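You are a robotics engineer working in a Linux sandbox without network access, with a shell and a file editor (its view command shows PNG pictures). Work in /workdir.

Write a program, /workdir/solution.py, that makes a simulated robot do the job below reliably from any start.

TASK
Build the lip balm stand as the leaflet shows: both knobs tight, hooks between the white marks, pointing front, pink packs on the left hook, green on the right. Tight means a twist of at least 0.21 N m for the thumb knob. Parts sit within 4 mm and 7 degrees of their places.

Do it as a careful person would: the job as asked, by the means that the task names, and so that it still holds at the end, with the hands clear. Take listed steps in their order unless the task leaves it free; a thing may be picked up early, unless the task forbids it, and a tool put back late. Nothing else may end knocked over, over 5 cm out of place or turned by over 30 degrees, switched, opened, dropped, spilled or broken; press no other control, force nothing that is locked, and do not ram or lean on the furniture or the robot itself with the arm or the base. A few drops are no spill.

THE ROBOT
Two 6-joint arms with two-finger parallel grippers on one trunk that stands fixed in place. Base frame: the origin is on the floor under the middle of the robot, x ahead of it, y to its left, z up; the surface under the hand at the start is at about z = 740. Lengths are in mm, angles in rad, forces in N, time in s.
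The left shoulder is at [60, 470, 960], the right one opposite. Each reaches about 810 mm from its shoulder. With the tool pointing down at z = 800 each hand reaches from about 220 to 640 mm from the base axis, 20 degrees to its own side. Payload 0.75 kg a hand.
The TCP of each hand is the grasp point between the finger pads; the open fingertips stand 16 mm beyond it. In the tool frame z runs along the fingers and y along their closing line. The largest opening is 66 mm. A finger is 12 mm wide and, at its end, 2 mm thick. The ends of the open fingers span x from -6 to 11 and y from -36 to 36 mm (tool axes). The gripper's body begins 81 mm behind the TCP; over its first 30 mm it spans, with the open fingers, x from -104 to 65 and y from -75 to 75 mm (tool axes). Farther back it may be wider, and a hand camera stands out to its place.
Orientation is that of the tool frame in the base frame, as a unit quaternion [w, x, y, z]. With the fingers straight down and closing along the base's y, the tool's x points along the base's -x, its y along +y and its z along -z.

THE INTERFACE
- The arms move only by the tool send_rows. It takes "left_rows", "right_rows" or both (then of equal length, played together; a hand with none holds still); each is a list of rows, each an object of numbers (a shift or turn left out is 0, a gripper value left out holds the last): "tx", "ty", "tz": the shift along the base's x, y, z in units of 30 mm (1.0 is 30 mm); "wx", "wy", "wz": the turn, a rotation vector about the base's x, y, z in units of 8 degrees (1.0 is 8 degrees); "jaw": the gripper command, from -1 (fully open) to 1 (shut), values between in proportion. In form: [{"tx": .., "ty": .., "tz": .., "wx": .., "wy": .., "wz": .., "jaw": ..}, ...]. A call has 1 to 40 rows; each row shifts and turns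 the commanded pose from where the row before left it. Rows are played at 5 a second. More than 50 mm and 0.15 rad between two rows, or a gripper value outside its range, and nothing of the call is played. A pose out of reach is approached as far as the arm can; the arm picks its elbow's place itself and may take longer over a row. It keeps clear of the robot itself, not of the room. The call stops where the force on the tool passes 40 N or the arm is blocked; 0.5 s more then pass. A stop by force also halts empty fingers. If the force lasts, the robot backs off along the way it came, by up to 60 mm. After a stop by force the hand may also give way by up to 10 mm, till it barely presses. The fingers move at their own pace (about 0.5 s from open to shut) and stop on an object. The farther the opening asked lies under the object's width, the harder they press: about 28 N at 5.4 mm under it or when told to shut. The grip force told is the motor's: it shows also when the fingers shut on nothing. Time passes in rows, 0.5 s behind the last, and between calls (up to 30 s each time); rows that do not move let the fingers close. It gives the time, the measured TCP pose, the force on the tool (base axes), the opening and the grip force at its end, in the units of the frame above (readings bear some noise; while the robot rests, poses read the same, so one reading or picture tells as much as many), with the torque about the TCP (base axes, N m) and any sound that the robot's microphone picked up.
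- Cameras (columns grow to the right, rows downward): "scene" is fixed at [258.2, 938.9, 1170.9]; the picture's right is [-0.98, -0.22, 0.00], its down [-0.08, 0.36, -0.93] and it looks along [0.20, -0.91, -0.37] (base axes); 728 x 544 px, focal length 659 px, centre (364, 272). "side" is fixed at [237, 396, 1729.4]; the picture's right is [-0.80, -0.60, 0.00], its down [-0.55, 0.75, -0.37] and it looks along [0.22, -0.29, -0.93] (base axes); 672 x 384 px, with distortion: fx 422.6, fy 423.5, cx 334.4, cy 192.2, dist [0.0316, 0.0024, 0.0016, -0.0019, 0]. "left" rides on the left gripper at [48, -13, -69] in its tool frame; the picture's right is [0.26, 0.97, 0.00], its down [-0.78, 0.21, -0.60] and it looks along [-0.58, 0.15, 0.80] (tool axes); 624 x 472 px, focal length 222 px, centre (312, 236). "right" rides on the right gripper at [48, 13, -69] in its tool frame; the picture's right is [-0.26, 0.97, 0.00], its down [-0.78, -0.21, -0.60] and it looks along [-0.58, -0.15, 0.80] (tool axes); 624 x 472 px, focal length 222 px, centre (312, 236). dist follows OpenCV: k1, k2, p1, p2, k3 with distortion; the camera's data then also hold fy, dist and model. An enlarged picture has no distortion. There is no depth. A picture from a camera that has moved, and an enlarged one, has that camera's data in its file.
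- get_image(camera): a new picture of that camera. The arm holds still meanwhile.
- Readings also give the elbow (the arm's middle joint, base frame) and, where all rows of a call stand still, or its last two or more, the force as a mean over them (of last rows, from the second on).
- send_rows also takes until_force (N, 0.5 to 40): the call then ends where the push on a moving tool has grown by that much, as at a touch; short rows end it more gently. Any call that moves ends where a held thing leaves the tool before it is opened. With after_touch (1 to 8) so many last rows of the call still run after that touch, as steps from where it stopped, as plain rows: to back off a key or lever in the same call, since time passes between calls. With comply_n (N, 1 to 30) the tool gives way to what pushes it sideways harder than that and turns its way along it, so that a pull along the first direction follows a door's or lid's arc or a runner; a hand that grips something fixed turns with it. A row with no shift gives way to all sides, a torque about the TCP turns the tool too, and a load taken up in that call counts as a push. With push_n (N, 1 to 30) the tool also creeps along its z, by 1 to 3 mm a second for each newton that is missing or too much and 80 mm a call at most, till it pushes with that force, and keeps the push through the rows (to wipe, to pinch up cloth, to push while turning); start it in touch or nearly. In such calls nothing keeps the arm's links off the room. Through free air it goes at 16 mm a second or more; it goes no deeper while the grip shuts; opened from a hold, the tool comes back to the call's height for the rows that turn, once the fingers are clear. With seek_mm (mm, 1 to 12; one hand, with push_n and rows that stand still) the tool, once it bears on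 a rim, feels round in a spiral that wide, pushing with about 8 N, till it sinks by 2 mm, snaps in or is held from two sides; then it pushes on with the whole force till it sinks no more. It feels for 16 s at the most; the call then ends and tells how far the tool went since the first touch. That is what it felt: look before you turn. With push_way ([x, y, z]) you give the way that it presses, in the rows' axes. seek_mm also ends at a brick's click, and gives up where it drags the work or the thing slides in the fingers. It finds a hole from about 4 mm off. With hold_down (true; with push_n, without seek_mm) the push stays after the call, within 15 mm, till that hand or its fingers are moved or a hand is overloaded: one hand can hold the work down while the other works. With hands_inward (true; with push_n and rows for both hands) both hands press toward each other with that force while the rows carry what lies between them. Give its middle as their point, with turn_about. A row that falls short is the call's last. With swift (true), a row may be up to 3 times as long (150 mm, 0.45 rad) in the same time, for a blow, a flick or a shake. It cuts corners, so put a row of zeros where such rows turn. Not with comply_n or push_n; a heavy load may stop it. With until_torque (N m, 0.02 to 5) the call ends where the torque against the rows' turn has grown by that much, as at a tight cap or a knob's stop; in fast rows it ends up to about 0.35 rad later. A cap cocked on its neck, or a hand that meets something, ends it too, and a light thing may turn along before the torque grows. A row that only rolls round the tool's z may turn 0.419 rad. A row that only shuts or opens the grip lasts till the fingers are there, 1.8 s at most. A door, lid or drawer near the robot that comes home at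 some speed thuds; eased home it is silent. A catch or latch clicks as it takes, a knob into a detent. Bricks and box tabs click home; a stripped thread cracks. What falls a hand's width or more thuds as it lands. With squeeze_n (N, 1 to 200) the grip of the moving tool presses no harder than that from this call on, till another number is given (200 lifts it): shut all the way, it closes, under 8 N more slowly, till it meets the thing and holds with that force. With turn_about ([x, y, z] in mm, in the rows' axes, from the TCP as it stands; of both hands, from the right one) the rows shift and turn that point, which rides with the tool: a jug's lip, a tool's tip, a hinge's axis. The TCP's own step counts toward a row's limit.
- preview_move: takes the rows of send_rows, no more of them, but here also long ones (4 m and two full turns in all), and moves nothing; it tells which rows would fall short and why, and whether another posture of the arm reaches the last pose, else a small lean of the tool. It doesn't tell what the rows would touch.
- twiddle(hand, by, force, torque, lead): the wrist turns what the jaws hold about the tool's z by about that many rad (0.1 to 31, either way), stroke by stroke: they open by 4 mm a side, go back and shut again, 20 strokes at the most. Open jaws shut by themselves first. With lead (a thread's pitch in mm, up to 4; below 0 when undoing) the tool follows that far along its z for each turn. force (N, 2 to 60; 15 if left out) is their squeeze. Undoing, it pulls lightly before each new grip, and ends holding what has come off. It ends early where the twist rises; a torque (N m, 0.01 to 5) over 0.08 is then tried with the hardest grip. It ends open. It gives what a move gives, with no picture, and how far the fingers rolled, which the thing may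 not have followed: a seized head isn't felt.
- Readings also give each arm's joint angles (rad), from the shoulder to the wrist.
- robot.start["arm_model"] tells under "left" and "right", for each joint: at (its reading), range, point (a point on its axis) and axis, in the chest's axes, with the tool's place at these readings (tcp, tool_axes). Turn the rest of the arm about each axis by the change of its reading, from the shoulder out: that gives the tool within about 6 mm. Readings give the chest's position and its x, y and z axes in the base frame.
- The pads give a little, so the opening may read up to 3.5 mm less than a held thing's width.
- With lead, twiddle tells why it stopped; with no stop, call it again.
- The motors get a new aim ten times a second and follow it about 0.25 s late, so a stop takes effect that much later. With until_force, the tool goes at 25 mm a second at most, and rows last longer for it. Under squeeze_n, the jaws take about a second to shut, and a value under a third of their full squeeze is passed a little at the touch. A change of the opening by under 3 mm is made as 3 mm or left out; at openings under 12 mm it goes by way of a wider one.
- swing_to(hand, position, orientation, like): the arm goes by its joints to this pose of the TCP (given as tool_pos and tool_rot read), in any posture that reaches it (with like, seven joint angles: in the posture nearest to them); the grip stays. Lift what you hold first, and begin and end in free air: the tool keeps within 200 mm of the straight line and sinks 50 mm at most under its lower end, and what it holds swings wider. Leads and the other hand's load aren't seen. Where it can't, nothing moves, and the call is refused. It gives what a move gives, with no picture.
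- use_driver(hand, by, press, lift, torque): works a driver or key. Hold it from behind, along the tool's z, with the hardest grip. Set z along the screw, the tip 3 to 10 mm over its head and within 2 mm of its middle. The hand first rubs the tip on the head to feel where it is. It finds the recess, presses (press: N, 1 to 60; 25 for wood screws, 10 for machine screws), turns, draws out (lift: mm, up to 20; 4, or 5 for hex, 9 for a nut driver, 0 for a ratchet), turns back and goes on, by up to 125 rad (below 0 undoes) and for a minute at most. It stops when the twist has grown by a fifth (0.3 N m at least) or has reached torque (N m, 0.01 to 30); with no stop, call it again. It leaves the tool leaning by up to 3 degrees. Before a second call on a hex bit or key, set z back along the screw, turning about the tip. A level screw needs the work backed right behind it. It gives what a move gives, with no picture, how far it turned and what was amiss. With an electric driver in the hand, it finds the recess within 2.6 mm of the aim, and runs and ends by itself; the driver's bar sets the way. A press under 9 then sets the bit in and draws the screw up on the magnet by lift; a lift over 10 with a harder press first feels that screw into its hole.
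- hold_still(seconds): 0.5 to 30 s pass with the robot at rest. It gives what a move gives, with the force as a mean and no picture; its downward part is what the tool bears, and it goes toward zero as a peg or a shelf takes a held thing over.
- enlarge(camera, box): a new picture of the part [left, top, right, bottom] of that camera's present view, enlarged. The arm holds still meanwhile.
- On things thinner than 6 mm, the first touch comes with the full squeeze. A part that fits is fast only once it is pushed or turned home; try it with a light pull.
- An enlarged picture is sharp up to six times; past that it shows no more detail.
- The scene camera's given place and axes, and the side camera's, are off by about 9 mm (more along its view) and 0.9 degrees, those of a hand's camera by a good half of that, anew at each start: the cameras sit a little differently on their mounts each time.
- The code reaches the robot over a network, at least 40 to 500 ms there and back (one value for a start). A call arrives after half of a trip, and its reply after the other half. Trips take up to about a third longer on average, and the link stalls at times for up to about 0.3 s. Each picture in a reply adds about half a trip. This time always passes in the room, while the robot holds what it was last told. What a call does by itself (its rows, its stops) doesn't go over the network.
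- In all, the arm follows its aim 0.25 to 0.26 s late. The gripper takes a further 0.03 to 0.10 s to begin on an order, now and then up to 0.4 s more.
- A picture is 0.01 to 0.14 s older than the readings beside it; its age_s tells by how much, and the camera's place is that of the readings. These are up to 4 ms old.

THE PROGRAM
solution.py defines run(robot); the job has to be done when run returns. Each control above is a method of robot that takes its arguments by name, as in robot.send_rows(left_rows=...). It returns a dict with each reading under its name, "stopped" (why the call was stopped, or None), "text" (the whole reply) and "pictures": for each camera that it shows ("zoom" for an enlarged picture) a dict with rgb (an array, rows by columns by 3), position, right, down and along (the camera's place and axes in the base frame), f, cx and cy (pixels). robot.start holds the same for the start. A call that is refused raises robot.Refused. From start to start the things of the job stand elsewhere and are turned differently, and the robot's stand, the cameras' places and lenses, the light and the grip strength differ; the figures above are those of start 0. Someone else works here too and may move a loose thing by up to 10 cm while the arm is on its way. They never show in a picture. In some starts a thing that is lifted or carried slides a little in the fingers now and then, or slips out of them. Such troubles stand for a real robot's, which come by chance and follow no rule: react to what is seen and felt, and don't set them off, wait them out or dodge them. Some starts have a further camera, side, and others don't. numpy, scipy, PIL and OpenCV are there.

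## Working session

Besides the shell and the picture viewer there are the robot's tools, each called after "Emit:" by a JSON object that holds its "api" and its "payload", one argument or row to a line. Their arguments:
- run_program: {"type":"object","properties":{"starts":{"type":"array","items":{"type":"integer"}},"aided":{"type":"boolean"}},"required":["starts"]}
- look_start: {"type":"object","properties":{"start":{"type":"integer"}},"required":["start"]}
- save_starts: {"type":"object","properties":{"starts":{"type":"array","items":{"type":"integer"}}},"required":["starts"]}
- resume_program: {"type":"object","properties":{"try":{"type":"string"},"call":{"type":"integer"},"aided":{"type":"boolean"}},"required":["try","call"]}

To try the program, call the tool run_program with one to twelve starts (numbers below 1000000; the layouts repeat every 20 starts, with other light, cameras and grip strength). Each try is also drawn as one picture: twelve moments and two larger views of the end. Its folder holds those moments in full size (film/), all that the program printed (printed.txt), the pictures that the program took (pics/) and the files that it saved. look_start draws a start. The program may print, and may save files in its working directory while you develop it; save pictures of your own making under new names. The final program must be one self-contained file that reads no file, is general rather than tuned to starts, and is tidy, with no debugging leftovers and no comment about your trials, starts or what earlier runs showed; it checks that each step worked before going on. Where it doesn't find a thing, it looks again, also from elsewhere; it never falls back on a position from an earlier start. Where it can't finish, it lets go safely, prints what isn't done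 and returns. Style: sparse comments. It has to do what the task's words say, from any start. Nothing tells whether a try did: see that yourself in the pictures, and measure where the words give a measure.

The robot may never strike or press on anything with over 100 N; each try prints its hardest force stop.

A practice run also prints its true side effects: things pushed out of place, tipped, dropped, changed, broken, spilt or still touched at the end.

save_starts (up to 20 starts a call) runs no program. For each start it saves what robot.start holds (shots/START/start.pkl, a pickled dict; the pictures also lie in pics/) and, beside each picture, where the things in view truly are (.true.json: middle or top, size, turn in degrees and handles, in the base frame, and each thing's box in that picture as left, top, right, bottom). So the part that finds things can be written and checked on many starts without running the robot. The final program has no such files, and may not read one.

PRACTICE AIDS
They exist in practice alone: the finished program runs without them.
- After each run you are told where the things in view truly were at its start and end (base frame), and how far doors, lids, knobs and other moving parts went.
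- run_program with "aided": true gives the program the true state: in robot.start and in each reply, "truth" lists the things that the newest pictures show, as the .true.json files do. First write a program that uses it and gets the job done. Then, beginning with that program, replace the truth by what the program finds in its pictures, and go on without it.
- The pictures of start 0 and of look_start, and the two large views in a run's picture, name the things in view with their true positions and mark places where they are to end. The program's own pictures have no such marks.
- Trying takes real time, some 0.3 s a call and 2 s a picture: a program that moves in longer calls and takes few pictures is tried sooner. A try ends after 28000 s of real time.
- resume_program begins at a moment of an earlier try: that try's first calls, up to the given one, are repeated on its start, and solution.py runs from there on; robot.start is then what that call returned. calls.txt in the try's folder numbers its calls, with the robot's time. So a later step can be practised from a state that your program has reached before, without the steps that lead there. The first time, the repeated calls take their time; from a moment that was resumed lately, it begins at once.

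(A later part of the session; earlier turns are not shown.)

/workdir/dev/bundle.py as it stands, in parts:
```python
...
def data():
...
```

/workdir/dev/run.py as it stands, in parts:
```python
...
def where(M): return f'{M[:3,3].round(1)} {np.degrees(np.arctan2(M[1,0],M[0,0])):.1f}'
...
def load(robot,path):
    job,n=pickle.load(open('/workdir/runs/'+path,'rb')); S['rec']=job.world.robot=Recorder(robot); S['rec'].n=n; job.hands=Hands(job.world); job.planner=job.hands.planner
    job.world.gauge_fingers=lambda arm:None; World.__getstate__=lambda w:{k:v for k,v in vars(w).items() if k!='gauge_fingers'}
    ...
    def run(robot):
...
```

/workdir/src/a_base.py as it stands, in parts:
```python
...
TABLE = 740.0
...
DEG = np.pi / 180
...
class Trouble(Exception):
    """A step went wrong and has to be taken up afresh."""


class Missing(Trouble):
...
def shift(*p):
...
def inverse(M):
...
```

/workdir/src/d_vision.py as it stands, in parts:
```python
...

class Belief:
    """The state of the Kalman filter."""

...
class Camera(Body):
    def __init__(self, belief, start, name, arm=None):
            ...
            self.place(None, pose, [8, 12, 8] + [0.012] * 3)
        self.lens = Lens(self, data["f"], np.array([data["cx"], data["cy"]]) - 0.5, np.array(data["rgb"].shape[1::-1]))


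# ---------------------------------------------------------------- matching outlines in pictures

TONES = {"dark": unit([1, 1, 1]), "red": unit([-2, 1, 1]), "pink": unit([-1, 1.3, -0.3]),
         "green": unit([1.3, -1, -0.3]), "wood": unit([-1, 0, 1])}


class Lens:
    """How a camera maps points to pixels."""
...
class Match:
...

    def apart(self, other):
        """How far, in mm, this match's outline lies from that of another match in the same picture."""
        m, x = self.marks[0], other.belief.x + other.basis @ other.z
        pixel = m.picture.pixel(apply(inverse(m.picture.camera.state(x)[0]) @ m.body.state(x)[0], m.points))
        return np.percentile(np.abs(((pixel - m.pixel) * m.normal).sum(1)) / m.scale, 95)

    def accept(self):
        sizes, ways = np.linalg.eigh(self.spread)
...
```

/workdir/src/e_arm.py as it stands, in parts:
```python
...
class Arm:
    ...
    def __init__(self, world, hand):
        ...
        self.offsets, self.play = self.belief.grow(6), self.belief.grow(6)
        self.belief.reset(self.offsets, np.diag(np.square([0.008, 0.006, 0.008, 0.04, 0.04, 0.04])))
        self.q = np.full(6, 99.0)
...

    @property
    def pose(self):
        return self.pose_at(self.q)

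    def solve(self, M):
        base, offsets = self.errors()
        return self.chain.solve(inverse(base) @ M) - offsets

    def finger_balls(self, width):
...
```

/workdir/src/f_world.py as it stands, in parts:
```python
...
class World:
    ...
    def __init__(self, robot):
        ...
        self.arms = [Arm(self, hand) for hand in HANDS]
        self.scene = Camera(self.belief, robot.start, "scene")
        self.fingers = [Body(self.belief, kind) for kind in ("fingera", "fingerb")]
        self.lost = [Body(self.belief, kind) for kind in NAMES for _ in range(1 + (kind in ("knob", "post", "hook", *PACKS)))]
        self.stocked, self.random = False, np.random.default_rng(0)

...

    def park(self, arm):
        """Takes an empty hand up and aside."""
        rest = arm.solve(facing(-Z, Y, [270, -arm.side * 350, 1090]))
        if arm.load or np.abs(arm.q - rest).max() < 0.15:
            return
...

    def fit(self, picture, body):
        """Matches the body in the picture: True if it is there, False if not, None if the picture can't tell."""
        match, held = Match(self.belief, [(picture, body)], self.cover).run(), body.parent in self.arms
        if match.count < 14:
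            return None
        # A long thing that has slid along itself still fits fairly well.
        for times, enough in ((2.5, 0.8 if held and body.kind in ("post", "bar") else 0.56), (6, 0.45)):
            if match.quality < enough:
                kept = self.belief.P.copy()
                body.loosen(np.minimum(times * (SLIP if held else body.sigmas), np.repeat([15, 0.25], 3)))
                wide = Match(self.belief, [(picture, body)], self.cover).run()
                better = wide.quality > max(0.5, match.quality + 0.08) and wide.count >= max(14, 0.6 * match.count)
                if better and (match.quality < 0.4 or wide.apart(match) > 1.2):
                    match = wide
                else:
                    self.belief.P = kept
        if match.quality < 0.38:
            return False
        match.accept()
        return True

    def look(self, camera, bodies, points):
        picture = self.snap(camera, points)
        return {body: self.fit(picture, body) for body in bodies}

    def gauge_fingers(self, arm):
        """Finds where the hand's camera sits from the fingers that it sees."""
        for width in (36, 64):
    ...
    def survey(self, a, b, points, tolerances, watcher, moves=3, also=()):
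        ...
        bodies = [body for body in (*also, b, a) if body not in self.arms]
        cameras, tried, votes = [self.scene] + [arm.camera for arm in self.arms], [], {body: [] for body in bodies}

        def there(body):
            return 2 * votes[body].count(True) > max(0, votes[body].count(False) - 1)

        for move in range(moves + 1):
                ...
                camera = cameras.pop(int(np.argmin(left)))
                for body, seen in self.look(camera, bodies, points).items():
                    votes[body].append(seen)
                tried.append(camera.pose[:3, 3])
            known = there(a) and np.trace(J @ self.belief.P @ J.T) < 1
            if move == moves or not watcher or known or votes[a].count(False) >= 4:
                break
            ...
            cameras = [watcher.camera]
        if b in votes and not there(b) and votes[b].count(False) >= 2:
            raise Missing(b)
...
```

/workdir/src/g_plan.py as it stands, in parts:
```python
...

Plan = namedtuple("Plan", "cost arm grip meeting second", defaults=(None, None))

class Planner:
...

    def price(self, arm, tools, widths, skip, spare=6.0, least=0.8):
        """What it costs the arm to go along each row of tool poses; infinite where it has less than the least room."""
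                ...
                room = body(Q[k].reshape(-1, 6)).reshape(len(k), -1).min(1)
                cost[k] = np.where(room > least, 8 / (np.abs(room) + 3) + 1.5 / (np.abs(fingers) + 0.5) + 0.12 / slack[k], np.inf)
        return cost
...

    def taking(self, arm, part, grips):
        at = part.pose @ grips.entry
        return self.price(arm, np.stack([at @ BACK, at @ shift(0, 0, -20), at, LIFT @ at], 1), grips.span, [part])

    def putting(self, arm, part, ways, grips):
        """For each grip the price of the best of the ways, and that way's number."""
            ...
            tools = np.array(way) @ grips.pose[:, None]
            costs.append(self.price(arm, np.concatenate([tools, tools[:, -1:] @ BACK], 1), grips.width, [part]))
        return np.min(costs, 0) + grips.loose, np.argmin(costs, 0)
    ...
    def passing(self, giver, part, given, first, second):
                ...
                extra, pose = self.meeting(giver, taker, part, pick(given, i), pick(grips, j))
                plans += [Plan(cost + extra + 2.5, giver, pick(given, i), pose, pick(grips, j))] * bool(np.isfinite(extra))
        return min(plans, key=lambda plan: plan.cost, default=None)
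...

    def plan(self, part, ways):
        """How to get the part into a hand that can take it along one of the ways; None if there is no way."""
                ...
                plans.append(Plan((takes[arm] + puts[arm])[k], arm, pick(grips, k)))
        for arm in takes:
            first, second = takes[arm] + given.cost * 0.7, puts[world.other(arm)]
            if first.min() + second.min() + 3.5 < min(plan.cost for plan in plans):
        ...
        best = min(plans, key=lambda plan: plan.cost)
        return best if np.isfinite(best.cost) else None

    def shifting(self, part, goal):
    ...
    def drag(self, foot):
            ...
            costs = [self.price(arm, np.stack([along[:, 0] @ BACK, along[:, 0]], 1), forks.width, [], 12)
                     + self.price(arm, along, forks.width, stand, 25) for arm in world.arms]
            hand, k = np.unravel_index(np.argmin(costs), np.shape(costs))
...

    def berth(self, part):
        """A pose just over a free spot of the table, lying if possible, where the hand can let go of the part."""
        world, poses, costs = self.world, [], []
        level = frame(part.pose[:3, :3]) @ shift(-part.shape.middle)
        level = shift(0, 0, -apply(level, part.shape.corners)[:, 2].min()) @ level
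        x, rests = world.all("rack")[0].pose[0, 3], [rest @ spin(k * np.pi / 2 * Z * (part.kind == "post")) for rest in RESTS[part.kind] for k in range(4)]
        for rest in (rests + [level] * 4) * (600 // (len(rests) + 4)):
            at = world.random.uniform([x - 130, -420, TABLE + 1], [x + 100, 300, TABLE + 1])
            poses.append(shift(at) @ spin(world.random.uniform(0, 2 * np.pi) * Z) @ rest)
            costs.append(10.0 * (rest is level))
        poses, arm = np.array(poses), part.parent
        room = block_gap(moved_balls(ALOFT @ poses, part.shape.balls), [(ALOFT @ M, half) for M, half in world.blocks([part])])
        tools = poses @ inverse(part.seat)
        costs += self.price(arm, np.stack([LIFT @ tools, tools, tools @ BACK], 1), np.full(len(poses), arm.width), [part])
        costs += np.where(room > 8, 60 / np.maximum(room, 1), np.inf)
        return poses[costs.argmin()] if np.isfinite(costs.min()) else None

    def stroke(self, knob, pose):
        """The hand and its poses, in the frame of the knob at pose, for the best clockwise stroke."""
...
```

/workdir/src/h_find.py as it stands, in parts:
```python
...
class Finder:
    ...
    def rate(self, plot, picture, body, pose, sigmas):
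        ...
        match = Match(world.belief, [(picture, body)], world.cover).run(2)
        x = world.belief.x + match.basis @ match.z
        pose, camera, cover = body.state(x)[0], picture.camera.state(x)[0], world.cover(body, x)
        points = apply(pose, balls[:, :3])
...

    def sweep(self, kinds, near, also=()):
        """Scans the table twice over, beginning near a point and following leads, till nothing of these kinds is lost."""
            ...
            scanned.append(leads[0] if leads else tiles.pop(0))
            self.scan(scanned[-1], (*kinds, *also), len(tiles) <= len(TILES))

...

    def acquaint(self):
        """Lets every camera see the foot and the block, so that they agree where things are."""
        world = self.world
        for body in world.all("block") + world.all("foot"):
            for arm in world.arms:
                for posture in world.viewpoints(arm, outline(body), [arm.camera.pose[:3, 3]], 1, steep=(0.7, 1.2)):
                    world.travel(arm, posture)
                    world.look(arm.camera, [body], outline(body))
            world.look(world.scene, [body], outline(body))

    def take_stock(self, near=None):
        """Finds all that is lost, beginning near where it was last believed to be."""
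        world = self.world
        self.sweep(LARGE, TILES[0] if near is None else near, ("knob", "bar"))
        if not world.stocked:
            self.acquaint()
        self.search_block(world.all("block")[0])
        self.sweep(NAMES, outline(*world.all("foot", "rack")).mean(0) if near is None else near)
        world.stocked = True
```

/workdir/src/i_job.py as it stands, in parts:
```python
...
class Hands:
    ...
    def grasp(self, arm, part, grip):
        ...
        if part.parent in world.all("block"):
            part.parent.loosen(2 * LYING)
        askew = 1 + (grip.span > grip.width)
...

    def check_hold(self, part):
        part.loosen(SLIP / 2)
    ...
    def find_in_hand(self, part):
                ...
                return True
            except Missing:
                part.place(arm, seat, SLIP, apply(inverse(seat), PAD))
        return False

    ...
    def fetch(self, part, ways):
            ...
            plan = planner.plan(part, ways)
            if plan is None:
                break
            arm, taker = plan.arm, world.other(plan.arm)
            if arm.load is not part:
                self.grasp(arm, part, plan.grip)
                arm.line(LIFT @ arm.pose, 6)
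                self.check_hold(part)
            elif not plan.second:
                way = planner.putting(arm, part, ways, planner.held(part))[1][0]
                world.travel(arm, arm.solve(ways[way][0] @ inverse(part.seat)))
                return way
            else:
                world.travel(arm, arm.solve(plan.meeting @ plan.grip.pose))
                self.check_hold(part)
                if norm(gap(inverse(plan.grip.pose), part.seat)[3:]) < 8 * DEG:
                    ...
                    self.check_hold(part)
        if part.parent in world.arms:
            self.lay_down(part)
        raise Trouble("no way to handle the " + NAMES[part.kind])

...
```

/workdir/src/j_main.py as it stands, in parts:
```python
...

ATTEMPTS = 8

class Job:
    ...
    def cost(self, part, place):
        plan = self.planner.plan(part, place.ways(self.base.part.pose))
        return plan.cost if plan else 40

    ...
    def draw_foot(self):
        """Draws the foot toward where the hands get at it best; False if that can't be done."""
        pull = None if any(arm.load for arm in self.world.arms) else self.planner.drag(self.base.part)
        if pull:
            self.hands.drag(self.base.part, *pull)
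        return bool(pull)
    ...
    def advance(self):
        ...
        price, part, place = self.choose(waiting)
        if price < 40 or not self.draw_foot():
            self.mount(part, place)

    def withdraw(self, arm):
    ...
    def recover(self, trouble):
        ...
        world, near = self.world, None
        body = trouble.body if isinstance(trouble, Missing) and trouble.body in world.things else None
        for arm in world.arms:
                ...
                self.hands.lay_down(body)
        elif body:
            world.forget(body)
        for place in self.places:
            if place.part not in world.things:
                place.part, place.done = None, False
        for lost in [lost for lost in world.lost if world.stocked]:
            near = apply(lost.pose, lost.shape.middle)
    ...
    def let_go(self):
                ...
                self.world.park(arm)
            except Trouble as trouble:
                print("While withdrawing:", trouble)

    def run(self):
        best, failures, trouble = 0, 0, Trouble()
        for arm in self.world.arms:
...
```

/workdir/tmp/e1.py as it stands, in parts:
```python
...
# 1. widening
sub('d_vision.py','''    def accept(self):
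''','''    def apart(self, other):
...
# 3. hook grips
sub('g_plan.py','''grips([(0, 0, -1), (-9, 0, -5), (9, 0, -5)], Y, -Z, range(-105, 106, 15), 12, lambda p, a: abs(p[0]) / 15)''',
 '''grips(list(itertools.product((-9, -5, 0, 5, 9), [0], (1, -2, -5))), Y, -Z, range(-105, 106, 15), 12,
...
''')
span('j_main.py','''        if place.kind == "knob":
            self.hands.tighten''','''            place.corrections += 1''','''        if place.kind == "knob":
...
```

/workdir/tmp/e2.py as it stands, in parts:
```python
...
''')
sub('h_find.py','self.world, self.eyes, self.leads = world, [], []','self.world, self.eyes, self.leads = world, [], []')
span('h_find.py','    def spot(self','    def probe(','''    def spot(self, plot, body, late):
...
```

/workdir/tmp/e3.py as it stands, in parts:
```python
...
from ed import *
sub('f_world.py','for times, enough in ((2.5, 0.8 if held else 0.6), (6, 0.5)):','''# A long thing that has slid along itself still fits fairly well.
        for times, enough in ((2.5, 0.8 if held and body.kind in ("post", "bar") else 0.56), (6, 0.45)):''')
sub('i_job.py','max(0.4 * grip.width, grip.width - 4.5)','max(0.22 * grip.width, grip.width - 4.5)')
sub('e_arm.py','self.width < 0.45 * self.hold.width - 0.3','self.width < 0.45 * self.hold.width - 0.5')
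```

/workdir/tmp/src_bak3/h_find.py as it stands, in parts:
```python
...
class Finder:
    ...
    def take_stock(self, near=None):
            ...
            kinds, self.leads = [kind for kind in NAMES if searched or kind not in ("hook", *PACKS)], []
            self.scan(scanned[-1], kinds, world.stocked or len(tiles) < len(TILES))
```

```bash
cd /workdir; rm -rf tmp/src_bak4; cp -r src tmp/src_bak4; cat dev/ed.py; python3 - <<'E'
import sys; sys.path.insert(0,'dev')
from ed import *
import os; os.chdir('/workdir')
def S(f,a,b):
    p='src/'+f; s=open(p).read(); assert s.count(a)==1,(f,a,s.count(a)); open(p,'w').write(s.replace(a,b))
def SP(f,a,b,new):
    p='src/'+f; s=open(p).read(); i=s.index(a); j=s.index(b,i); open(p,'w').write(s[:i]+new+s[j:])
# vision
S('d_vision.py','''    def apart(self, other):
        """How far, in mm, this match's outline lies from that of another match in the same picture."""
        m, x = self.marks[0], other.belief.x + other.basis @ other.z
''','''    @property
    def x(self):
        return self.belief.x + self.basis @ self.z

    def apart(self, x):
        """How far, in mm, this match's outline lies from where the state x would have it."""
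        m = self.marks[0]
''')
S('d_vision.py','''np.array(data["rgb"].shape[1::-1]))

''','''np.array(data["rgb"].shape[1::-1]))

    def distrust(self, share):
        """Takes back some of what has been learnt about where this camera is."""
        if self.parent:
            self.belief.P[self.parent.offsets, self.parent.offsets] += np.diag(np.square(share * OFFSETS))
        else:
            self.loosen(share * self.sigmas)

''')
S('d_vision.py','''class Belief:''','''OFFSETS = np.array([0.009, 0.007, 0.008, 0.048, 0.04, 0.04])


class Belief:''')
S('e_arm.py','np.diag(np.square([0.008, 0.006, 0.008, 0.04, 0.04, 0.04]))','np.diag(OFFSETS ** 2)')
# world
S('f_world.py','self.stocked, self.random = False, np.random.default_rng(0)','self.stocked, self.surprises, self.random = False, 0, np.random.default_rng(0)')
SP('f_world.py','    def fit(self, picture, body):','    def look(','''    def fit(self, picture, body):
        """Matches the body in the picture; gives a vote, from -1 to 1, on its being there."""
        match, held = Match(self.belief, [(picture, body)], self.cover).run(), body.parent in self.arms
        if match.count < 14:
            return 0
        surprise = match.quality < 0.5 and not (held and picture.camera.parent is body.parent)
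        self.surprises += surprise
        # A long thing that has slid along itself still fits fairly well.
        for times, enough in ((2.5, 0.8 if held and body.kind in ("post", "bar") else 0.56), (6, 0.5)):
            if match.quality < enough:
                kept = self.belief.P.copy()
                body.loosen(np.minimum(times * (SLIP if held else body.sigmas), np.repeat([15, 0.25], 3)))
                picture.camera.distrust(0.4 * surprise)
                wide = Match(self.belief, [(picture, body)], self.cover).run()
                better = wide.quality > max(0.56, match.quality + 0.08) and wide.count >= max(14 + 5 * wide.apart(self.belief.x), 0.6 * match.count)
                if better and (match.quality < 0.48 or wide.apart(match.x) > 1.2):
                    match = wide
                else:
                    self.belief.P = kept
        if match.quality < 0.48:
            return -min(1, match.count / 100)
        if match.count < 14 + 5 * max(0, match.apart(self.belief.x) - 1):
            return 0
        match.accept()
        return min(1, match.count / 100)

''')
S('f_world.py','''                better = wide.quality > max(0.56, match.quality + 0.08) and wide.count >= max(14 + 5 * wide.apart(self.belief.x), 0.6 * match.count)
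''','''                better = wide.quality > max(0.56, match.quality + 0.08) and wide.count >= 0.6 * match.count and wide.telling()
''')
S('f_world.py','''        if match.count < 14 + 5 * max(0, match.apart(self.belief.x) - 1):
            return 0
''','''        if not match.telling():
            return 0
''')
S('d_vision.py','''    def accept(self):''','''    def telling(self):
        """A few edge points fit something or other if they may move far."""
        return self.count >= 14 + 4 * np.clip(self.apart(self.belief.x) - 1, 0, 20)

    def accept(self):''')
S('f_world.py','''        def there(body):
            return 2 * votes[body].count(True) > max(0, votes[body].count(False) - 1)
''','''        def against(body):
            return -sum(vote for vote in votes[body] if vote < 0)

        def there(body):
            return 2 * sum(vote for vote in votes[body] if vote > 0) > max(0, against(body) - 0.5)
''')
S('f_world.py','''                for body, seen in self.look(camera, bodies, points).items():
                    votes[body].append(seen)
''','''                picture = self.snap(camera, points)
                for body in bodies:
                    votes[body].append(self.fit(picture, body))
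''')
SP('f_world.py','    def look(self','    def gauge_fingers','')
S('f_world.py','votes[a].count(False) >= 4','against(a) > 3.5')
S('f_world.py','votes[b].count(False) >= 2','against(b) > 1.5')
S('f_world.py','''    def park(self, arm):
        """Takes an empty hand up and aside."""
''','''    def park(self, arm, loaded=False):
        """Takes a hand up and aside; one that holds a part stays, unless told otherwise."""
''')
S('f_world.py','if arm.load or np.abs(arm.q - rest).max() < 0.15:','if arm.load and not loaded or np.abs(arm.q - rest).max() < 0.15:')
# finder
S('h_find.py','x = world.belief.x + match.basis @ match.z\n        pose, camera, cover = body.state(x)[0], picture.camera.state(x)[0], world.cover(body, x)','pose, camera, cover = body.state(match.x)[0], picture.camera.state(match.x)[0], world.cover(body, match.x)')
S('h_find.py','def sweep(self, kinds, near, also=()):','def sweep(self, kinds, near):')
S('h_find.py','self.scan(scanned[-1], (*kinds, *also), ','self.scan(scanned[-1], kinds, ')
S('h_find.py','near, ("knob", "bar"))','near)')
S('h_find.py','''        except Missing:
            world.forget(body)
''','''        except Trouble as trouble:
            world.forget(body)
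            if trouble.body is not body:
                raise
''')
SP('h_find.py','    def acquaint(self):','    def take_stock','''    def acquaint(self):
        """Lets every camera see the foot and the block, till they agree where things are."""
        world = self.world
        for _ in range(3):
            surprises = world.surprises
            for body in world.all("block") + world.all("foot"):
                for arm in world.arms:
                    for posture in world.viewpoints(arm, outline(body), [arm.camera.pose[:3, 3]], 1, steep=(0.7, 1.2)):
                        world.travel(arm, posture)
                        world.fit(world.snap(arm.camera, outline(body)), body)
                world.fit(world.snap(world.scene, outline(body)), body)
            if world.surprises == surprises:
                return
            for camera in world.cameras:
                camera.distrust(0.8)
            for body in world.things:
                body.loosen(FLAT)

''')
S('f_world.py','''        self.scene = Camera(self.belief, robot.start, "scene")
''','''        self.scene = Camera(self.belief, robot.start, "scene")
        self.cameras = [self.scene] + [arm.camera for arm in self.arms]
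''')
S('f_world.py','cameras, tried, votes = [self.scene] + [arm.camera for arm in self.arms], [], ','cameras, tried, votes = list(self.cameras), [], ')
S('a_base.py','''    """A step went wrong and has to be taken up afresh."""
''','''    """A step went wrong and has to be taken up afresh."""
    body = None
''')
S('j_main.py','trouble.body if isinstance(trouble, Missing) and trouble.body in world.things else None','trouble.body if trouble.body in world.things else None')
S('j_main.py','''        elif body:
            world.forget(body)
''','''        elif body:
            for arm in world.arms:
                if arm.load:
                    world.park(arm, loaded=True)
            world.forget(body)
''')
# planner
S('g_plan.py','Plan = namedtuple("Plan", "cost arm grip meeting second", defaults=(None, None))','''Plan = namedtuple("Plan", "cost arm grip way meeting second", defaults=(None, None, None))
ROOMY, TIGHT, DEAR = 0.8, -1.5, 20''')
S('g_plan.py','def price(self, arm, tools, widths, skip, spare=6.0, least=0.8):','def price(self, arm, tools, widths, skip, spare=6.0, least=ROOMY):')
S('g_plan.py','''                cost[k] = np.where(room > least, 8 / (np.abs(room) + 3) + 1.5 / (np.abs(fingers) + 0.5) + 0.12 / slack[k], np.inf)''',
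'''                cost[k] = 8 / (room - min(least, 0) + 3) + 1.5 / (fingers - min(least, 0) + 0.5) + 0.12 / slack[k]
                cost[k[room <= least]] = np.inf''')
S('g_plan.py','def taking(self, arm, part, grips):','def taking(self, arm, part, grips, least=ROOMY):')
S('g_plan.py','LIFT @ at], 1), grips.span, [part])','LIFT @ at], 1), grips.span, [part], least=least)')
S('g_plan.py','def putting(self, arm, part, ways, grips):','def putting(self, arm, part, ways, grips, least=ROOMY):')
S('g_plan.py','tools[:, -1:] @ BACK], 1), grips.width, [part]))','tools[:, -1:] @ BACK], 1), grips.width, [part], least=least))')
S('g_plan.py','giver, pick(given, i), pose, pick(grips, j))]','giver, pick(given, i), None, pose, pick(grips, j))]')
SP('g_plan.py','    def plan(self, part, ways):','        for arm in takes:\n            first','''    def plan(self, part, ways, least=ROOMY):
        """How to get the part into a hand that can take it along one of the ways, at a squeeze if need be; else None."""
        world, grips, plans = self.world, self.grips[part.kind], []
        puts = {arm: self.putting(arm, part, ways, grips, least)[0] + grips.cost for arm in world.arms}
        if part.parent in world.arms:
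            given = self.held(part)
            (cost,), (way,) = self.putting(part.parent, part, ways, given, least)
            plans.append(Plan(cost, part.parent, pick(given, 0), way))
            takes = {part.parent: np.zeros(1)}
        else:
            given, takes = grips, {arm: self.taking(arm, part, grips, least) for arm in world.arms}
            for arm in world.arms:
                k = np.argmin(takes[arm] + puts[arm])
                plans.append(Plan((takes[arm] + puts[arm])[k], arm, pick(grips, k)))
''')
S('g_plan.py','''        return best if np.isfinite(best.cost) else None
''','''        if np.isfinite(best.cost):
            return best._replace(cost=best.cost + DEAR * (least == TIGHT))
        return self.plan(part, ways, TIGHT) if least == ROOMY else None
''')
SP('g_plan.py','    def berth(self, part):','    def stroke','''    def berth(self, part):
        """A pose on a free spot of the table, lying if possible, where the hand can let go of the part."""
        world, arm, random, n = self.world, part.parent, self.world.random, 1600
        rests = [rest @ spin(k * np.pi / 2 * Z * (part.kind == "post")) for rest in RESTS[part.kind] for k in range(4)]
        tilts = random.normal(size=(n, 3)) * np.resize([0, 0, 0.2, 0.6], (n, 1))
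        poses = np.array([spin(random.uniform(0, 2 * np.pi) * Z) @ spin(tilt) @ rests[random.integers(len(rests))] for tilt in tilts])
        x, balls = world.all("rack")[0].pose[0, 3], moved_balls(poses, part.shape.balls)
        poses[:, :3, 3] += random.uniform([x - 130, -420, TABLE], [x + 100, 300, TABLE], (n, 3))
        poses[:, 2, 3] -= (balls[..., 2] - balls[..., 3]).min(1)
        room = block_gap(moved_balls(ALOFT @ poses, part.shape.balls), [(ALOFT @ M, half) for M, half in world.blocks([part])])
        tools = poses @ inverse(part.seat)
        costs = self.price(arm, np.stack([LIFT @ tools, tools, tools @ BACK], 1), np.full(n, arm.width), [part])
        costs += np.where(room > 8, 90 / np.maximum(room, 1), np.inf) + 0.3 * apply(poses, part.shape.middle)[:, 2]
        return poses[costs.argmin()] if np.isfinite(costs.min()) else None

''')
S('g_plan.py','''+ self.price(arm, along, forks.width, stand, 25) for arm in world.arms]''','''+ self.price(arm, along, forks.width, stand, 25) + 9 * bool(arm.load) for arm in world.arms]''')
# hands
S('i_job.py','part.parent.loosen(2 * LYING)','part.parent.loosen(3 * LYING)')
S('i_job.py','''    def check_hold(self, part):''','''    def lift(self, part, astride):
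        """Raises the part just taken. A hook that sits astride binds unless it is pulled at its saddle and rocked."""
        arm, start, pose = part.parent, part.parent.pose, part.pose
        rows = np.arange(1, 9)
        rocks = np.c_[1.5 * np.sin(rows * np.pi / 4) - 1, 0 * rows, 1.5 * np.sin(rows * np.pi / 2)] * DEG @ pose[:3, :3].T

        def rise():
            return arm.pose[2, 3] - start[2, 3]

        for _ in range(8):
            if astride and rise() < 21:
                tools = [shift(0, 0, rise() + row) @ spin(rock, apply(pose, -8 * Z)) @ start for row, rock in zip(rows, rocks)]
                arm.drive(arm.solve(np.array(tools)), force=6 * Z, point=part.seat[:3, 3])
        if not astride or rise() >= 21:
            arm.line(LIFT @ start, 6)
        if rise() < 32:
            arm.line(start, 3)
            part.place(None, pose, FALLEN)
            self.release(arm)
            raise Missing(part, "sticks")

    def check_hold(self, part):''')
SP('i_job.py','''            if plan is None:
                break''','''            else:
                world.travel(arm, arm.solve(plan.meeting''','''            if plan is None:
                raise Trouble("no way to handle the " + NAMES[part.kind])
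            arm, taker = plan.arm, world.other(plan.arm)
            if arm.load is not part:
                astride = part.kind == "hook" and bool(part.parent)
                self.grasp(arm, part, plan.grip)
                self.lift(part, astride)
                self.check_hold(part)
            elif not plan.second:
                world.travel(arm, arm.solve(ways[plan.way][0] @ inverse(part.seat)))
                return plan.way
''')
S('i_job.py','''        if part.parent in world.arms:
            self.lay_down(part)
        raise Trouble("no way to handle the " + NAMES[part.kind])''','''        self.lay_down(part)
        raise Trouble("no good grip on the " + NAMES[part.kind])''')
# job
S('j_main.py','return plan.cost if plan else 40','return plan.cost if plan else HOPELESS')
S('j_main.py','ATTEMPTS = 8','ATTEMPTS, HOPELESS = 8, 60')
S('j_main.py','''        pull = None if any(arm.load for arm in self.world.arms) else self.planner.drag(self.base.part)
        if pull:
''','''        pull = self.planner.drag(self.base.part)
        if pull:
            self.world.park(self.world.other(pull[0]), loaded=True)
''')
S('j_main.py','''        if price < 40 or not self.draw_foot():
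            self.mount(part, place)
''','''        if price > DEAR and self.draw_foot():
            return
        if price == HOPELESS and part.parent in self.world.arms:
            self.hands.lay_down(part)
            raise Trouble("the %s had to be put down" % NAMES[part.kind])
        self.mount(part, place)
''')
E
grep -n "world.look\|\.look(" src/*.py dev/run.py; grep -n "corners\|balls" src/b_shape.py
```

```text
def sub(fn,a,b,n=1):
    fn='/workdir/src/'+fn if '/' not in fn else fn
    s=open(fn).read(); assert a in s,(fn,a); open(fn,'w').write(s.replace(a,b) if n==0 else s.replace(a,b,n))
def span(fn,a,b,new):
    """replace from the start of a up to (not including) b; b=None means the end"""
    fn='/workdir/src/'+fn if '/' not in fn else fn
    s=open(fn).read(); i=s.index(a); j=s.index(b,i+1) if b else len(s); open(fn,'w').write(s[:i]+new+s[j:])
70:        balls = []
74:            balls += [np.r_[apply(pose, p), r] for p in itertools.product(*steps)]
75:        self.balls = np.array(balls)
76:        self.corners = np.concatenate([apply(pose, CUBE * half) for pose, half in self.blocks])
77:        self.middle = (self.corners.min(0) + self.corners.max(0)) / 2
108:    """A rectangle of these half sizes with rounded corners."""
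```

```bash
cd /workdir && wc -l src/*.py dev/*.py && cat dev/run.py && cat tmp/sol_full.py
```

```text
   191 src/a_base.py
   133 src/b_shape.py
   120 src/c_parts.py
   344 src/d_vision.py
   307 src/e_arm.py
   308 src/f_world.py
   343 src/g_plan.py
   239 src/h_find.py
   361 src/i_job.py
   191 src/j_main.py
    45 dev/arm.py
    11 dev/build.py
    73 dev/bundle.py
     7 dev/ed.py
    41 dev/feas.py
    52 dev/fing.py
   119 dev/fit.py
    50 dev/geo.py
    11 dev/grasps.py
    44 dev/kin.py
    10 dev/knobs.py
    81 dev/models.py
    23 dev/refit.py
   114 dev/run.py
   118 dev/shape.py
     8 dev/show.py
    12 dev/sinks.py
    65 dev/tools.py
  3421 total
"""dev wrapper: logging, overlays, checkpoints"""
from tools import *
import tools,traceback,functools,f_world,d_vision,e_arm,i_job,h_find,copy,zlib
LOG=open('log.txt','w'); os.makedirs('dbg',exist_ok=True); S=dict(rec=None,pic=0,t=0,base=0); T0=time.process_time(); SERVO=[]
def log(*a): print(f"[{S['rec'].n if S['rec'] else 0} t{S['t']:.0f} c{time.process_time()-T0:.0f}]",*a,file=LOG,flush=True)
def wrapm(cls,name,after):
    f=getattr(cls,name)
    @functools.wraps(f)
    def g(s,*a,**k):
        r=f(s,*a,**k); after(s,r,*a,**k); return r
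    setattr(cls,name,g)
def before(cls,name,pre):
    f=getattr(cls,name)
    @functools.wraps(f)
    def g(s,*a,**k): pre(s,*a,**k); return f(s,*a,**k)
    setattr(cls,name,g)
def _call(w,r,name,**k):
    S['t']=r.get('time',S['t'])
    if r.get('stopped') or 'out of reach' in r['text']: log('STOP',name,r.get('stopped'),r['text'][-200:].replace('\n',' ') if not r.get('stopped') else '')
    for l in r['text'].split('\n'):
        if 'sound' in l or 'heard' in l: log('SOUND',l)
wrapm(World,'call',_call)
def _snap(w,p,camera,*a,**k):
    S['pic']+=1; p.number=S['pic']; p.im=p.rgb[...,::-1].copy(); cv2.imwrite(f'dbg/{p.number}.jpg',p.im); p.truth=S['rec'].truth; p.call=S['rec'].n
    if S.get('snaps',True):
        r=w.robot; w.robot=None; P=w.belief.P; w.belief.P=P.astype(np.float32)
        pickle.dump(dict(world=w,camera=camera,f=p.f,cx=p.centre[0]+.5,cy=p.centre[1]+.5,call=p.call,truth=p.truth,points=a[0] if a else None),open(f'dbg/{p.number}.pkl','wb')); w.robot=r; w.belief.P=P
wrapm(World,'snap',_snap)
def _run(m,r,*a,**k):
    p,b=m.pairs[0]
    if not hasattr(p,'number') or m.count<14 or sys._getframe(2).f_code.co_name=='rate': return
    x=m.belief.x+m.basis@m.z; rel=lambda x:inverse(p.camera.state(x)[0])@b.state(x)[0]@shift(b.shape.middle)
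    log(f'  pic{p.number} {p.camera.name} x{p.f/p.camera.lens.f:.1f} {b.kind} q{m.quality:.2f} n{m.count} z{norm(m.z):.1f} d{mm(gap(rel(m.belief.x),rel(x)))}')
wrapm(Match,'run',_run)
def _accept(m,r):
    p=m.pairs[0][0]
    if hasattr(p,'number'): draw(m.marks,{id(p):p.im}); cv2.imwrite(f'dbg/{p.number}.jpg',p.im)
wrapm(Match,'accept',_accept)
def _fit(w,r,p,b):
    if r is False and hasattr(p,'number'):
        draw([Marks(p,b,w.cover(b,w.belief.x),w.belief.x,np.zeros((len(w.belief.x),0)))],{id(p):p.im}); cv2.imwrite(f'dbg/{p.number}.jpg',p.im); log('  NOTSEEN',b.kind,'pic',p.number)
wrapm(World,'fit',_fit)
wrapm(Arm,'settle',lambda a,r,M,point=PAD,*x,**k:log(' settle',a.hand,mm(gap(M@shift(point),a.pose@shift(point)))))
wrapm(Arm,'grip',lambda a,r,w,**k:log(' grip',a.hand,round(w,1),'->',a.width))
wrapm(World,'travel',lambda w,r,a,goal,*x,**k:log(' travel',a.hand,a.pose[:3,3].round(),'err',mm(gap(a.pose_at(goal),a.pose))))
wrapm(World,'shy',lambda w,r,a:log('SHY',a.hand))
def terr(b,T):
    c=[np.array(t['centre']) for t in T or [] if t['name']==TN[b.kind]]
    if not c: return None
    k=apply(b.pose,b.shape.corners); e=np.array([apply(b.pose,b.shape.middle)-v for v in c]); return e[norm(e).argmin()]
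def _survey(w,r,a,b,points,tol,*x,**k):
    J=w.doubt(a,b,points.mean(0),np.ones(6)); s=''
    if S['rec'].truth:
        ea=terr(a,S['rec'].truth); eb=None if b in w.arms else terr(b,S['rec'].truth)
        if ea is not None: s=f' abs{ea.round(1)}'+(f' rel{(ea-eb).round(1)}' if eb is not None else '')
    log(' survey',a.kind,'sigma',mm(np.sqrt(np.diag(J@w.belief.P@J.T)))+s)
wrapm(World,'survey',_survey)
def _plan(p,r,part,ways):
    f=lambda g:f"at{apply(g.pose,PAD).round()} z{g.entry[:3,2].round(1)} y{g.entry[:3,1].round(1)}"
    if sys._getframe(2).f_code.co_name!='cost': log('plan',part.kind,None if r is None else f'{r.cost:.1f} {r.arm.hand} {f(r.grip)}'+(f' -> {f(r.second)} H{r.meeting[:3,3].round()}' if r.second else ''))
wrapm(Planner,'plan',_plan); wrapm(Planner,'shifting',_plan)
def where(M): return f'{M[:3,3].round(1)} {np.degrees(np.arctan2(M[1,0],M[0,0])):.1f}'
wrapm(Planner,'drag',lambda p,r,foot:log('DRAG',where(foot.pose),r and (r[0].hand,apply(r[1].pose,PAD).round(),r[1].pose[:3,2].round(1),where(r[2][-1]))))
wrapm(Hands,'drag',lambda h,r,foot,*a:log('DRAGGED',where(foot.pose)))
wrapm(Hands,'find_in_hand',lambda h,r,part:log('INHAND',r))
wrapm(Hands,'draw_out',lambda h,r,arm,post:log('DRAWN',post.pose[:3,3].round()))
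before(Hands,'lay_down',lambda h,part:log('LAYDOWN',part.kind))
wrapm(Job,'choose',lambda j,r,places:log('PLACE',r[2].name,round(r[0],1)))
wrapm(Job,'misfit',lambda j,r,place:log('MISFIT',place.name,mm(r)))
wrapm(Job,'correct',lambda j,r,place:log('CORRECT',place.name,r))
wrapm(Finder,'probe',lambda f,r,body,parent,*a:log('PROBE',body.kind,'on',parent.kind,r))
before(Finder,'scan',lambda f,c,kinds,late:log('SCAN',c.round(),[b.kind for b in f.world.lost if b.kind in kinds]))
def _rate(f,r,plot,p,b,pose,s):
    if r[2].quality>.4 and r[0]==0: log(f"   veto pic{p.number} {b.kind} q{r[2].quality:.2f}",apply(r[1],b.shape.middle).round())
    if r[0]>.3: log(f'   rate pic{p.number} {b.kind} q{r[0]:.2f}',apply(r[1],b.shape.middle).round(),r[1][:3,2].round(1),r[1][:3,0].round(1))
wrapm(Finder,'rate',_rate)
def _spot(f,r,plot,b,fallen):
    if r: e=terr(b,S['rec'].truth); log('FOUND',b.kind,where(b.pose),None if e is None else e.round(1))
wrapm(Finder,'spot',_spot)
def _recover(j,t):
    if t.__traceback__: log('TROUBLE',t,'|',' < '.join(f.name for f in traceback.extract_tb(t.__traceback__)[::-1] if f.name not in('g','run')))
before(Job,'recover',_recover)
def _advance(j):
    n=sum(p.done for p in j.places)
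    if n>S.get('n',-1): S['n']=n; save(j,n)
    if n>=S.get('until',99): raise SystemExit
before(Job,'advance',_advance)
wrapm(Hands,'sink',lambda j,r,part,target,seat,*a,**k:log(' sink',r,mm(gap(target.pose@seat,part.pose))))
wrapm(Hands,'insert',lambda j,r,part,target,seat,*a,**k:log(' inserted',part.kind,mm(gap(target.pose@seat,part.pose))))
wrapm(Hands,'thread_left',lambda j,r,*a:log(f' left {r:.1f} twist',[round(a.twist,2) for a in j.world.arms]))
wrapm(Planner,'stroke',lambda p,r,*a:sys._getframe(2).f_code.co_name=='tighten' and log('stroke',r[0] and (r[0].hand,len(r[1]),r[1][0][:3,2].round(2))))
wrapm(Arm,'drive',lambda a,r,path,*x,**k:len(path)==1 and abs(a.twist)>.25 and log(f'   twist {a.twist:.2f} w{a.width}'))
def save(job,tag):
    w=job.world; r=w.robot; w.robot=None; h,pl=job.hands,job.planner; job.hands=job.planner=None
    pickle.dump((job,S['rec'].n),open(f'ck_{tag}.pkl','wb')); w.robot=r; job.hands,job.planner=h,pl; log('CHECKPOINT',tag,'call',S['rec'].n)
def load(robot,path):
    job,n=pickle.load(open('/workdir/runs/'+path,'rb')); S['rec']=job.world.robot=Recorder(robot); S['rec'].n=n; job.hands=Hands(job.world); job.planner=job.hands.planner
    job.world.gauge_fingers=lambda arm:None; World.__getstate__=lambda w:{k:v for k,v in vars(w).items() if k!='gauge_fingers'}
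    for p in job.places: p.fit=FITS[p.kind]
    w=job.world; w.stocked=True; vars(w).pop('room',0); job.finder.leads=[]
    for b in w.things+w.lost: b.shape=SHAPES[b.kind]
    return job
def new(robot):
    S['rec']=Recorder(robot); return Job(S['rec'])
def guarded(f):
    def run(robot):
        try: f(robot)
        except SystemExit: pass
        except Exception: log(traceback.format_exc()); print(traceback.format_exc()[-400:])
        log('END')
    return run
def load_world(robot,run,n):
    """the world as it was at picture n; resume at that picture's call"""
    w,p,s=snapshot(run,n); S['rec']=w.robot=Recorder(robot); S['rec'].n=s['call']; w.belief.P+=1e-9*np.eye(len(w.belief.x)); return w
import sys; sys.path.insert(0,'/workdir/dev')
from run import *
@guarded
def run(robot):
    new(robot).run()
```

```bash
cd /workdir && cat src/j_main.py
```

```text
from i_job import *

# ---------------------------------------------------------------- the job

ATTEMPTS, HOPELESS = 8, 60


class Job:
    def __init__(self, robot):
        self.world = World(robot)
        self.hands, self.finder = Hands(self.world), Finder(self.world)
        self.planner = self.hands.planner
        self.base, self.steps = leaflet_steps()
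        self.places = sum(self.steps, [])
        self.base.part = next(body for body in self.world.lost if body.kind == "foot")
        self.reviewed = False

    def spares(self, kind):
        """The parts of this kind that aren't mounted; one that is in a hand comes alone."""
        loose = [part for part in self.world.all(kind) if not any(place.part is part for place in self.places)]
        return [part for part in loose if part.parent in self.world.arms] or loose

    def cost(self, part, place):
        plan = self.planner.plan(part, place.ways(self.base.part.pose))
        return plan.cost if plan else HOPELESS

    def choose(self, places):
        """The price of the place to fill next, its part and the place, with an eye on the step's other place."""
        loads, options = [arm.load for arm in self.world.arms if arm.load], []
        for place in places:
            for part in self.spares(place.kind):
                price, kept = self.cost(part, place), (part.parent, part.local)
                total = price - 100 * (part in loads)
                part.parent, part.local, place.part = self.base.part, place.nominal, part
                for other in places:
                    if other is not place and not loads:
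                        total += 0.9 * min([self.cost(spare, other) for spare in self.spares(other.kind)], default=0)
                (part.parent, part.local), place.part = kept, None
                options.append((total, price, part, place))
        return min(options, key=lambda option: option[0])[1:]

    def draw_foot(self):
        """Draws the foot toward where the hands get at it best; False if that can't be done."""
        pull = self.planner.drag(self.base.part)
        if pull:
            self.world.park(self.world.other(pull[0]), loaded=True)
            self.hands.drag(self.base.part, *pull)
        return bool(pull)

    def mount(self, part, place):
        hands, self.reviewed = self.hands, False
        seat = place.seat @ place.turn(hands.fetch(part, place.ways(self.base.part.pose)))
        skill = dict(post=hands.set_post, bar=hands.set_bar, knob=hands.set_knob, hook=hands.set_hook).get(place.kind, hands.set_pack)
        skill(part, place, seat)

    def misfit(self, place):
        """Looks how far a mounted part is from its seat."""
        world, part, support, pivot = self.world, place.part, place.on.part, place.fit.pivot
        part.loosen(np.divide(place.fit.sigmas, 2))
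        world.survey(part, support, np.r_[outline(part), around(apply(part.pose, pivot), 30)], tolerance(0.9, 0.9, 2, 2.5),
                     world.nearest(part.pose[:3, 3]), 2, [support.parent] * bool(support.parent))
        return gap(place.seat @ shift(pivot), part.seat @ shift(pivot))

    def finish(self, place):
        """Tightens, or checks and corrects, a part that has been put in its place."""
        if place.kind == "knob":
            good = self.hands.tighten(place.part, place.on.part)
        else:
            good = (np.abs(self.misfit(place)) <= place.fit.limits).all()
        if not good:
            place.corrections += 1
            if place.corrections <= 4 and (place.kind == "knob" or self.correct(place)):
                return
            print("The %s may sit amiss." % place.name)
        place.done = True

    def correct(self, place):
        """Slides a hook or a pack to its place; a post or the bar is left to be taken up again."""
        part = place.part
        if place.kind in ("post", "bar"):
            place.part = None
            return True
        plan = self.planner.shifting(part, place.on.part.pose @ place.seat)
        if plan:
            self.reviewed = False
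            self.hands.grasp(plan.arm, part, plan.grip)
            place.part = None
            (self.hands.slide_hook if place.kind == "hook" else self.hands.slide_pack)(part, place)
        return bool(plan)

    def advance(self):
        """Does the next thing that the leaflet asks for; at the end it checks the hooks and packs once more."""
        step = next((step for step in self.steps if not all(place.done for place in step)), None)
        if step is None:
            for place in sum(self.steps[3:], []):
                place.done, self.reviewed = False, True
            return
        waiting = [place for place in step if not place.done]
        begun = [place for place in waiting if place.part]
        if begun:
            return self.finish(begun[0])
        ahead = waiting + (self.steps[4] if step is self.steps[3] else [])
        if not all(self.planner.reaches(place, self.base.part) for place in ahead) and self.draw_foot():
            return
        price, part, place = self.choose(waiting)
        if price > DEAR and self.draw_foot():
            return
        if price == HOPELESS and part.parent in self.world.arms:
            self.hands.lay_down(part)
            raise Trouble("the %s had to be put down" % NAMES[part.kind])
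        self.mount(part, place)

    def withdraw(self, arm):
        """Frees the hand from whatever it was doing."""
        world, part, arm.ahead = self.world, arm.load, []
        if not part:
            if world.clearance(arm, arm.width)(arm.q[None])[0] < 15:
                arm.grip(min(66, max(arm.width + 8, 14)))
                world.retreat(arm)
            return
        for place in self.places:
            if place.kind == part.kind and not place.part and place.on.part in world.things:
                corners = place.on.part.pose @ place.way
                way = np.array([pose[:3, 3] for a, b in zip(corners, corners[1:]) for pose in between(a, b, 4)])
                k = np.argmin(norm(way - part.pose[:3, 3]))
                if k and norm(way[k] - part.pose[:3, 3]) < 30:
                    path = arm.solve(np.array([shift(point - way[k]) @ arm.pose for point in way[k::-1]]))
                    if arm.chain.follows(path):
                        world.make_room(arm, path)
                        arm.drive(path)
                    return

    def recover(self, trouble):
        """Gets the hands clear and finds again what has gone missing."""
        world, near = self.world, None
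        body = trouble.body if trouble.body in world.things else None
        for arm in world.arms:
            self.withdraw(arm)
        if body and body.parent in world.arms:
            if not self.hands.find_in_hand(body):
                self.hands.lay_down(body)
        elif body:
            for arm in world.arms:
                if arm.load:
                    world.park(arm, loaded=True)
            world.forget(body)
        for place in self.places:
            if place.part not in world.things:
                place.part, place.done = None, False
        for lost in [lost for lost in world.lost if world.stocked]:
            near = apply(lost.pose, lost.shape.middle)
            for place in self.places:
                if place.kind == lost.kind and not place.part and place.on.part in world.things and lost in world.lost:
                    if norm(gap(place.on.part.pose @ place.seat, lost.pose)[:3]) < 90 and self.finder.probe(
                            lost, place.on.part, place.seat, np.add(place.fit.sigmas, place.fit.stray), place.fit.pivot):
                        place.part = lost
        self.finder.take_stock(near)

    def let_go(self):
        """Leaves both hands empty and clear of the work, as far as that can be done."""
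        for arm in sorted(self.world.arms, key=lambda arm: bool(arm.load)) * 2:
            try:
                self.withdraw(arm)
                if arm.load:
                    self.hands.lay_down(arm.load)
                self.world.park(arm)
            except Trouble as trouble:
                print("While withdrawing:", trouble)

    def run(self):
        best, failures, trouble = 0, 0, Trouble()
        for arm in self.world.arms:
            self.world.gauge_fingers(arm)
        while failures < ATTEMPTS and not (self.reviewed and all(place.done for place in self.places)):
            try:
                if trouble:
                    self.recover(trouble)
                trouble = None
                self.advance()
            except Trouble as new:
                print("Trying again:", new)
                trouble, failures = new, failures + 1
            if sum(place.done for place in self.places) > best:
                best, failures = best + 1, 0
        self.let_go()
        undone = [place.name for place in self.places if not place.done]
        print("Not done: " + ", ".join(undone) if undone else "The stand is built.")


def run(robot):
    Job(robot).run()
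```

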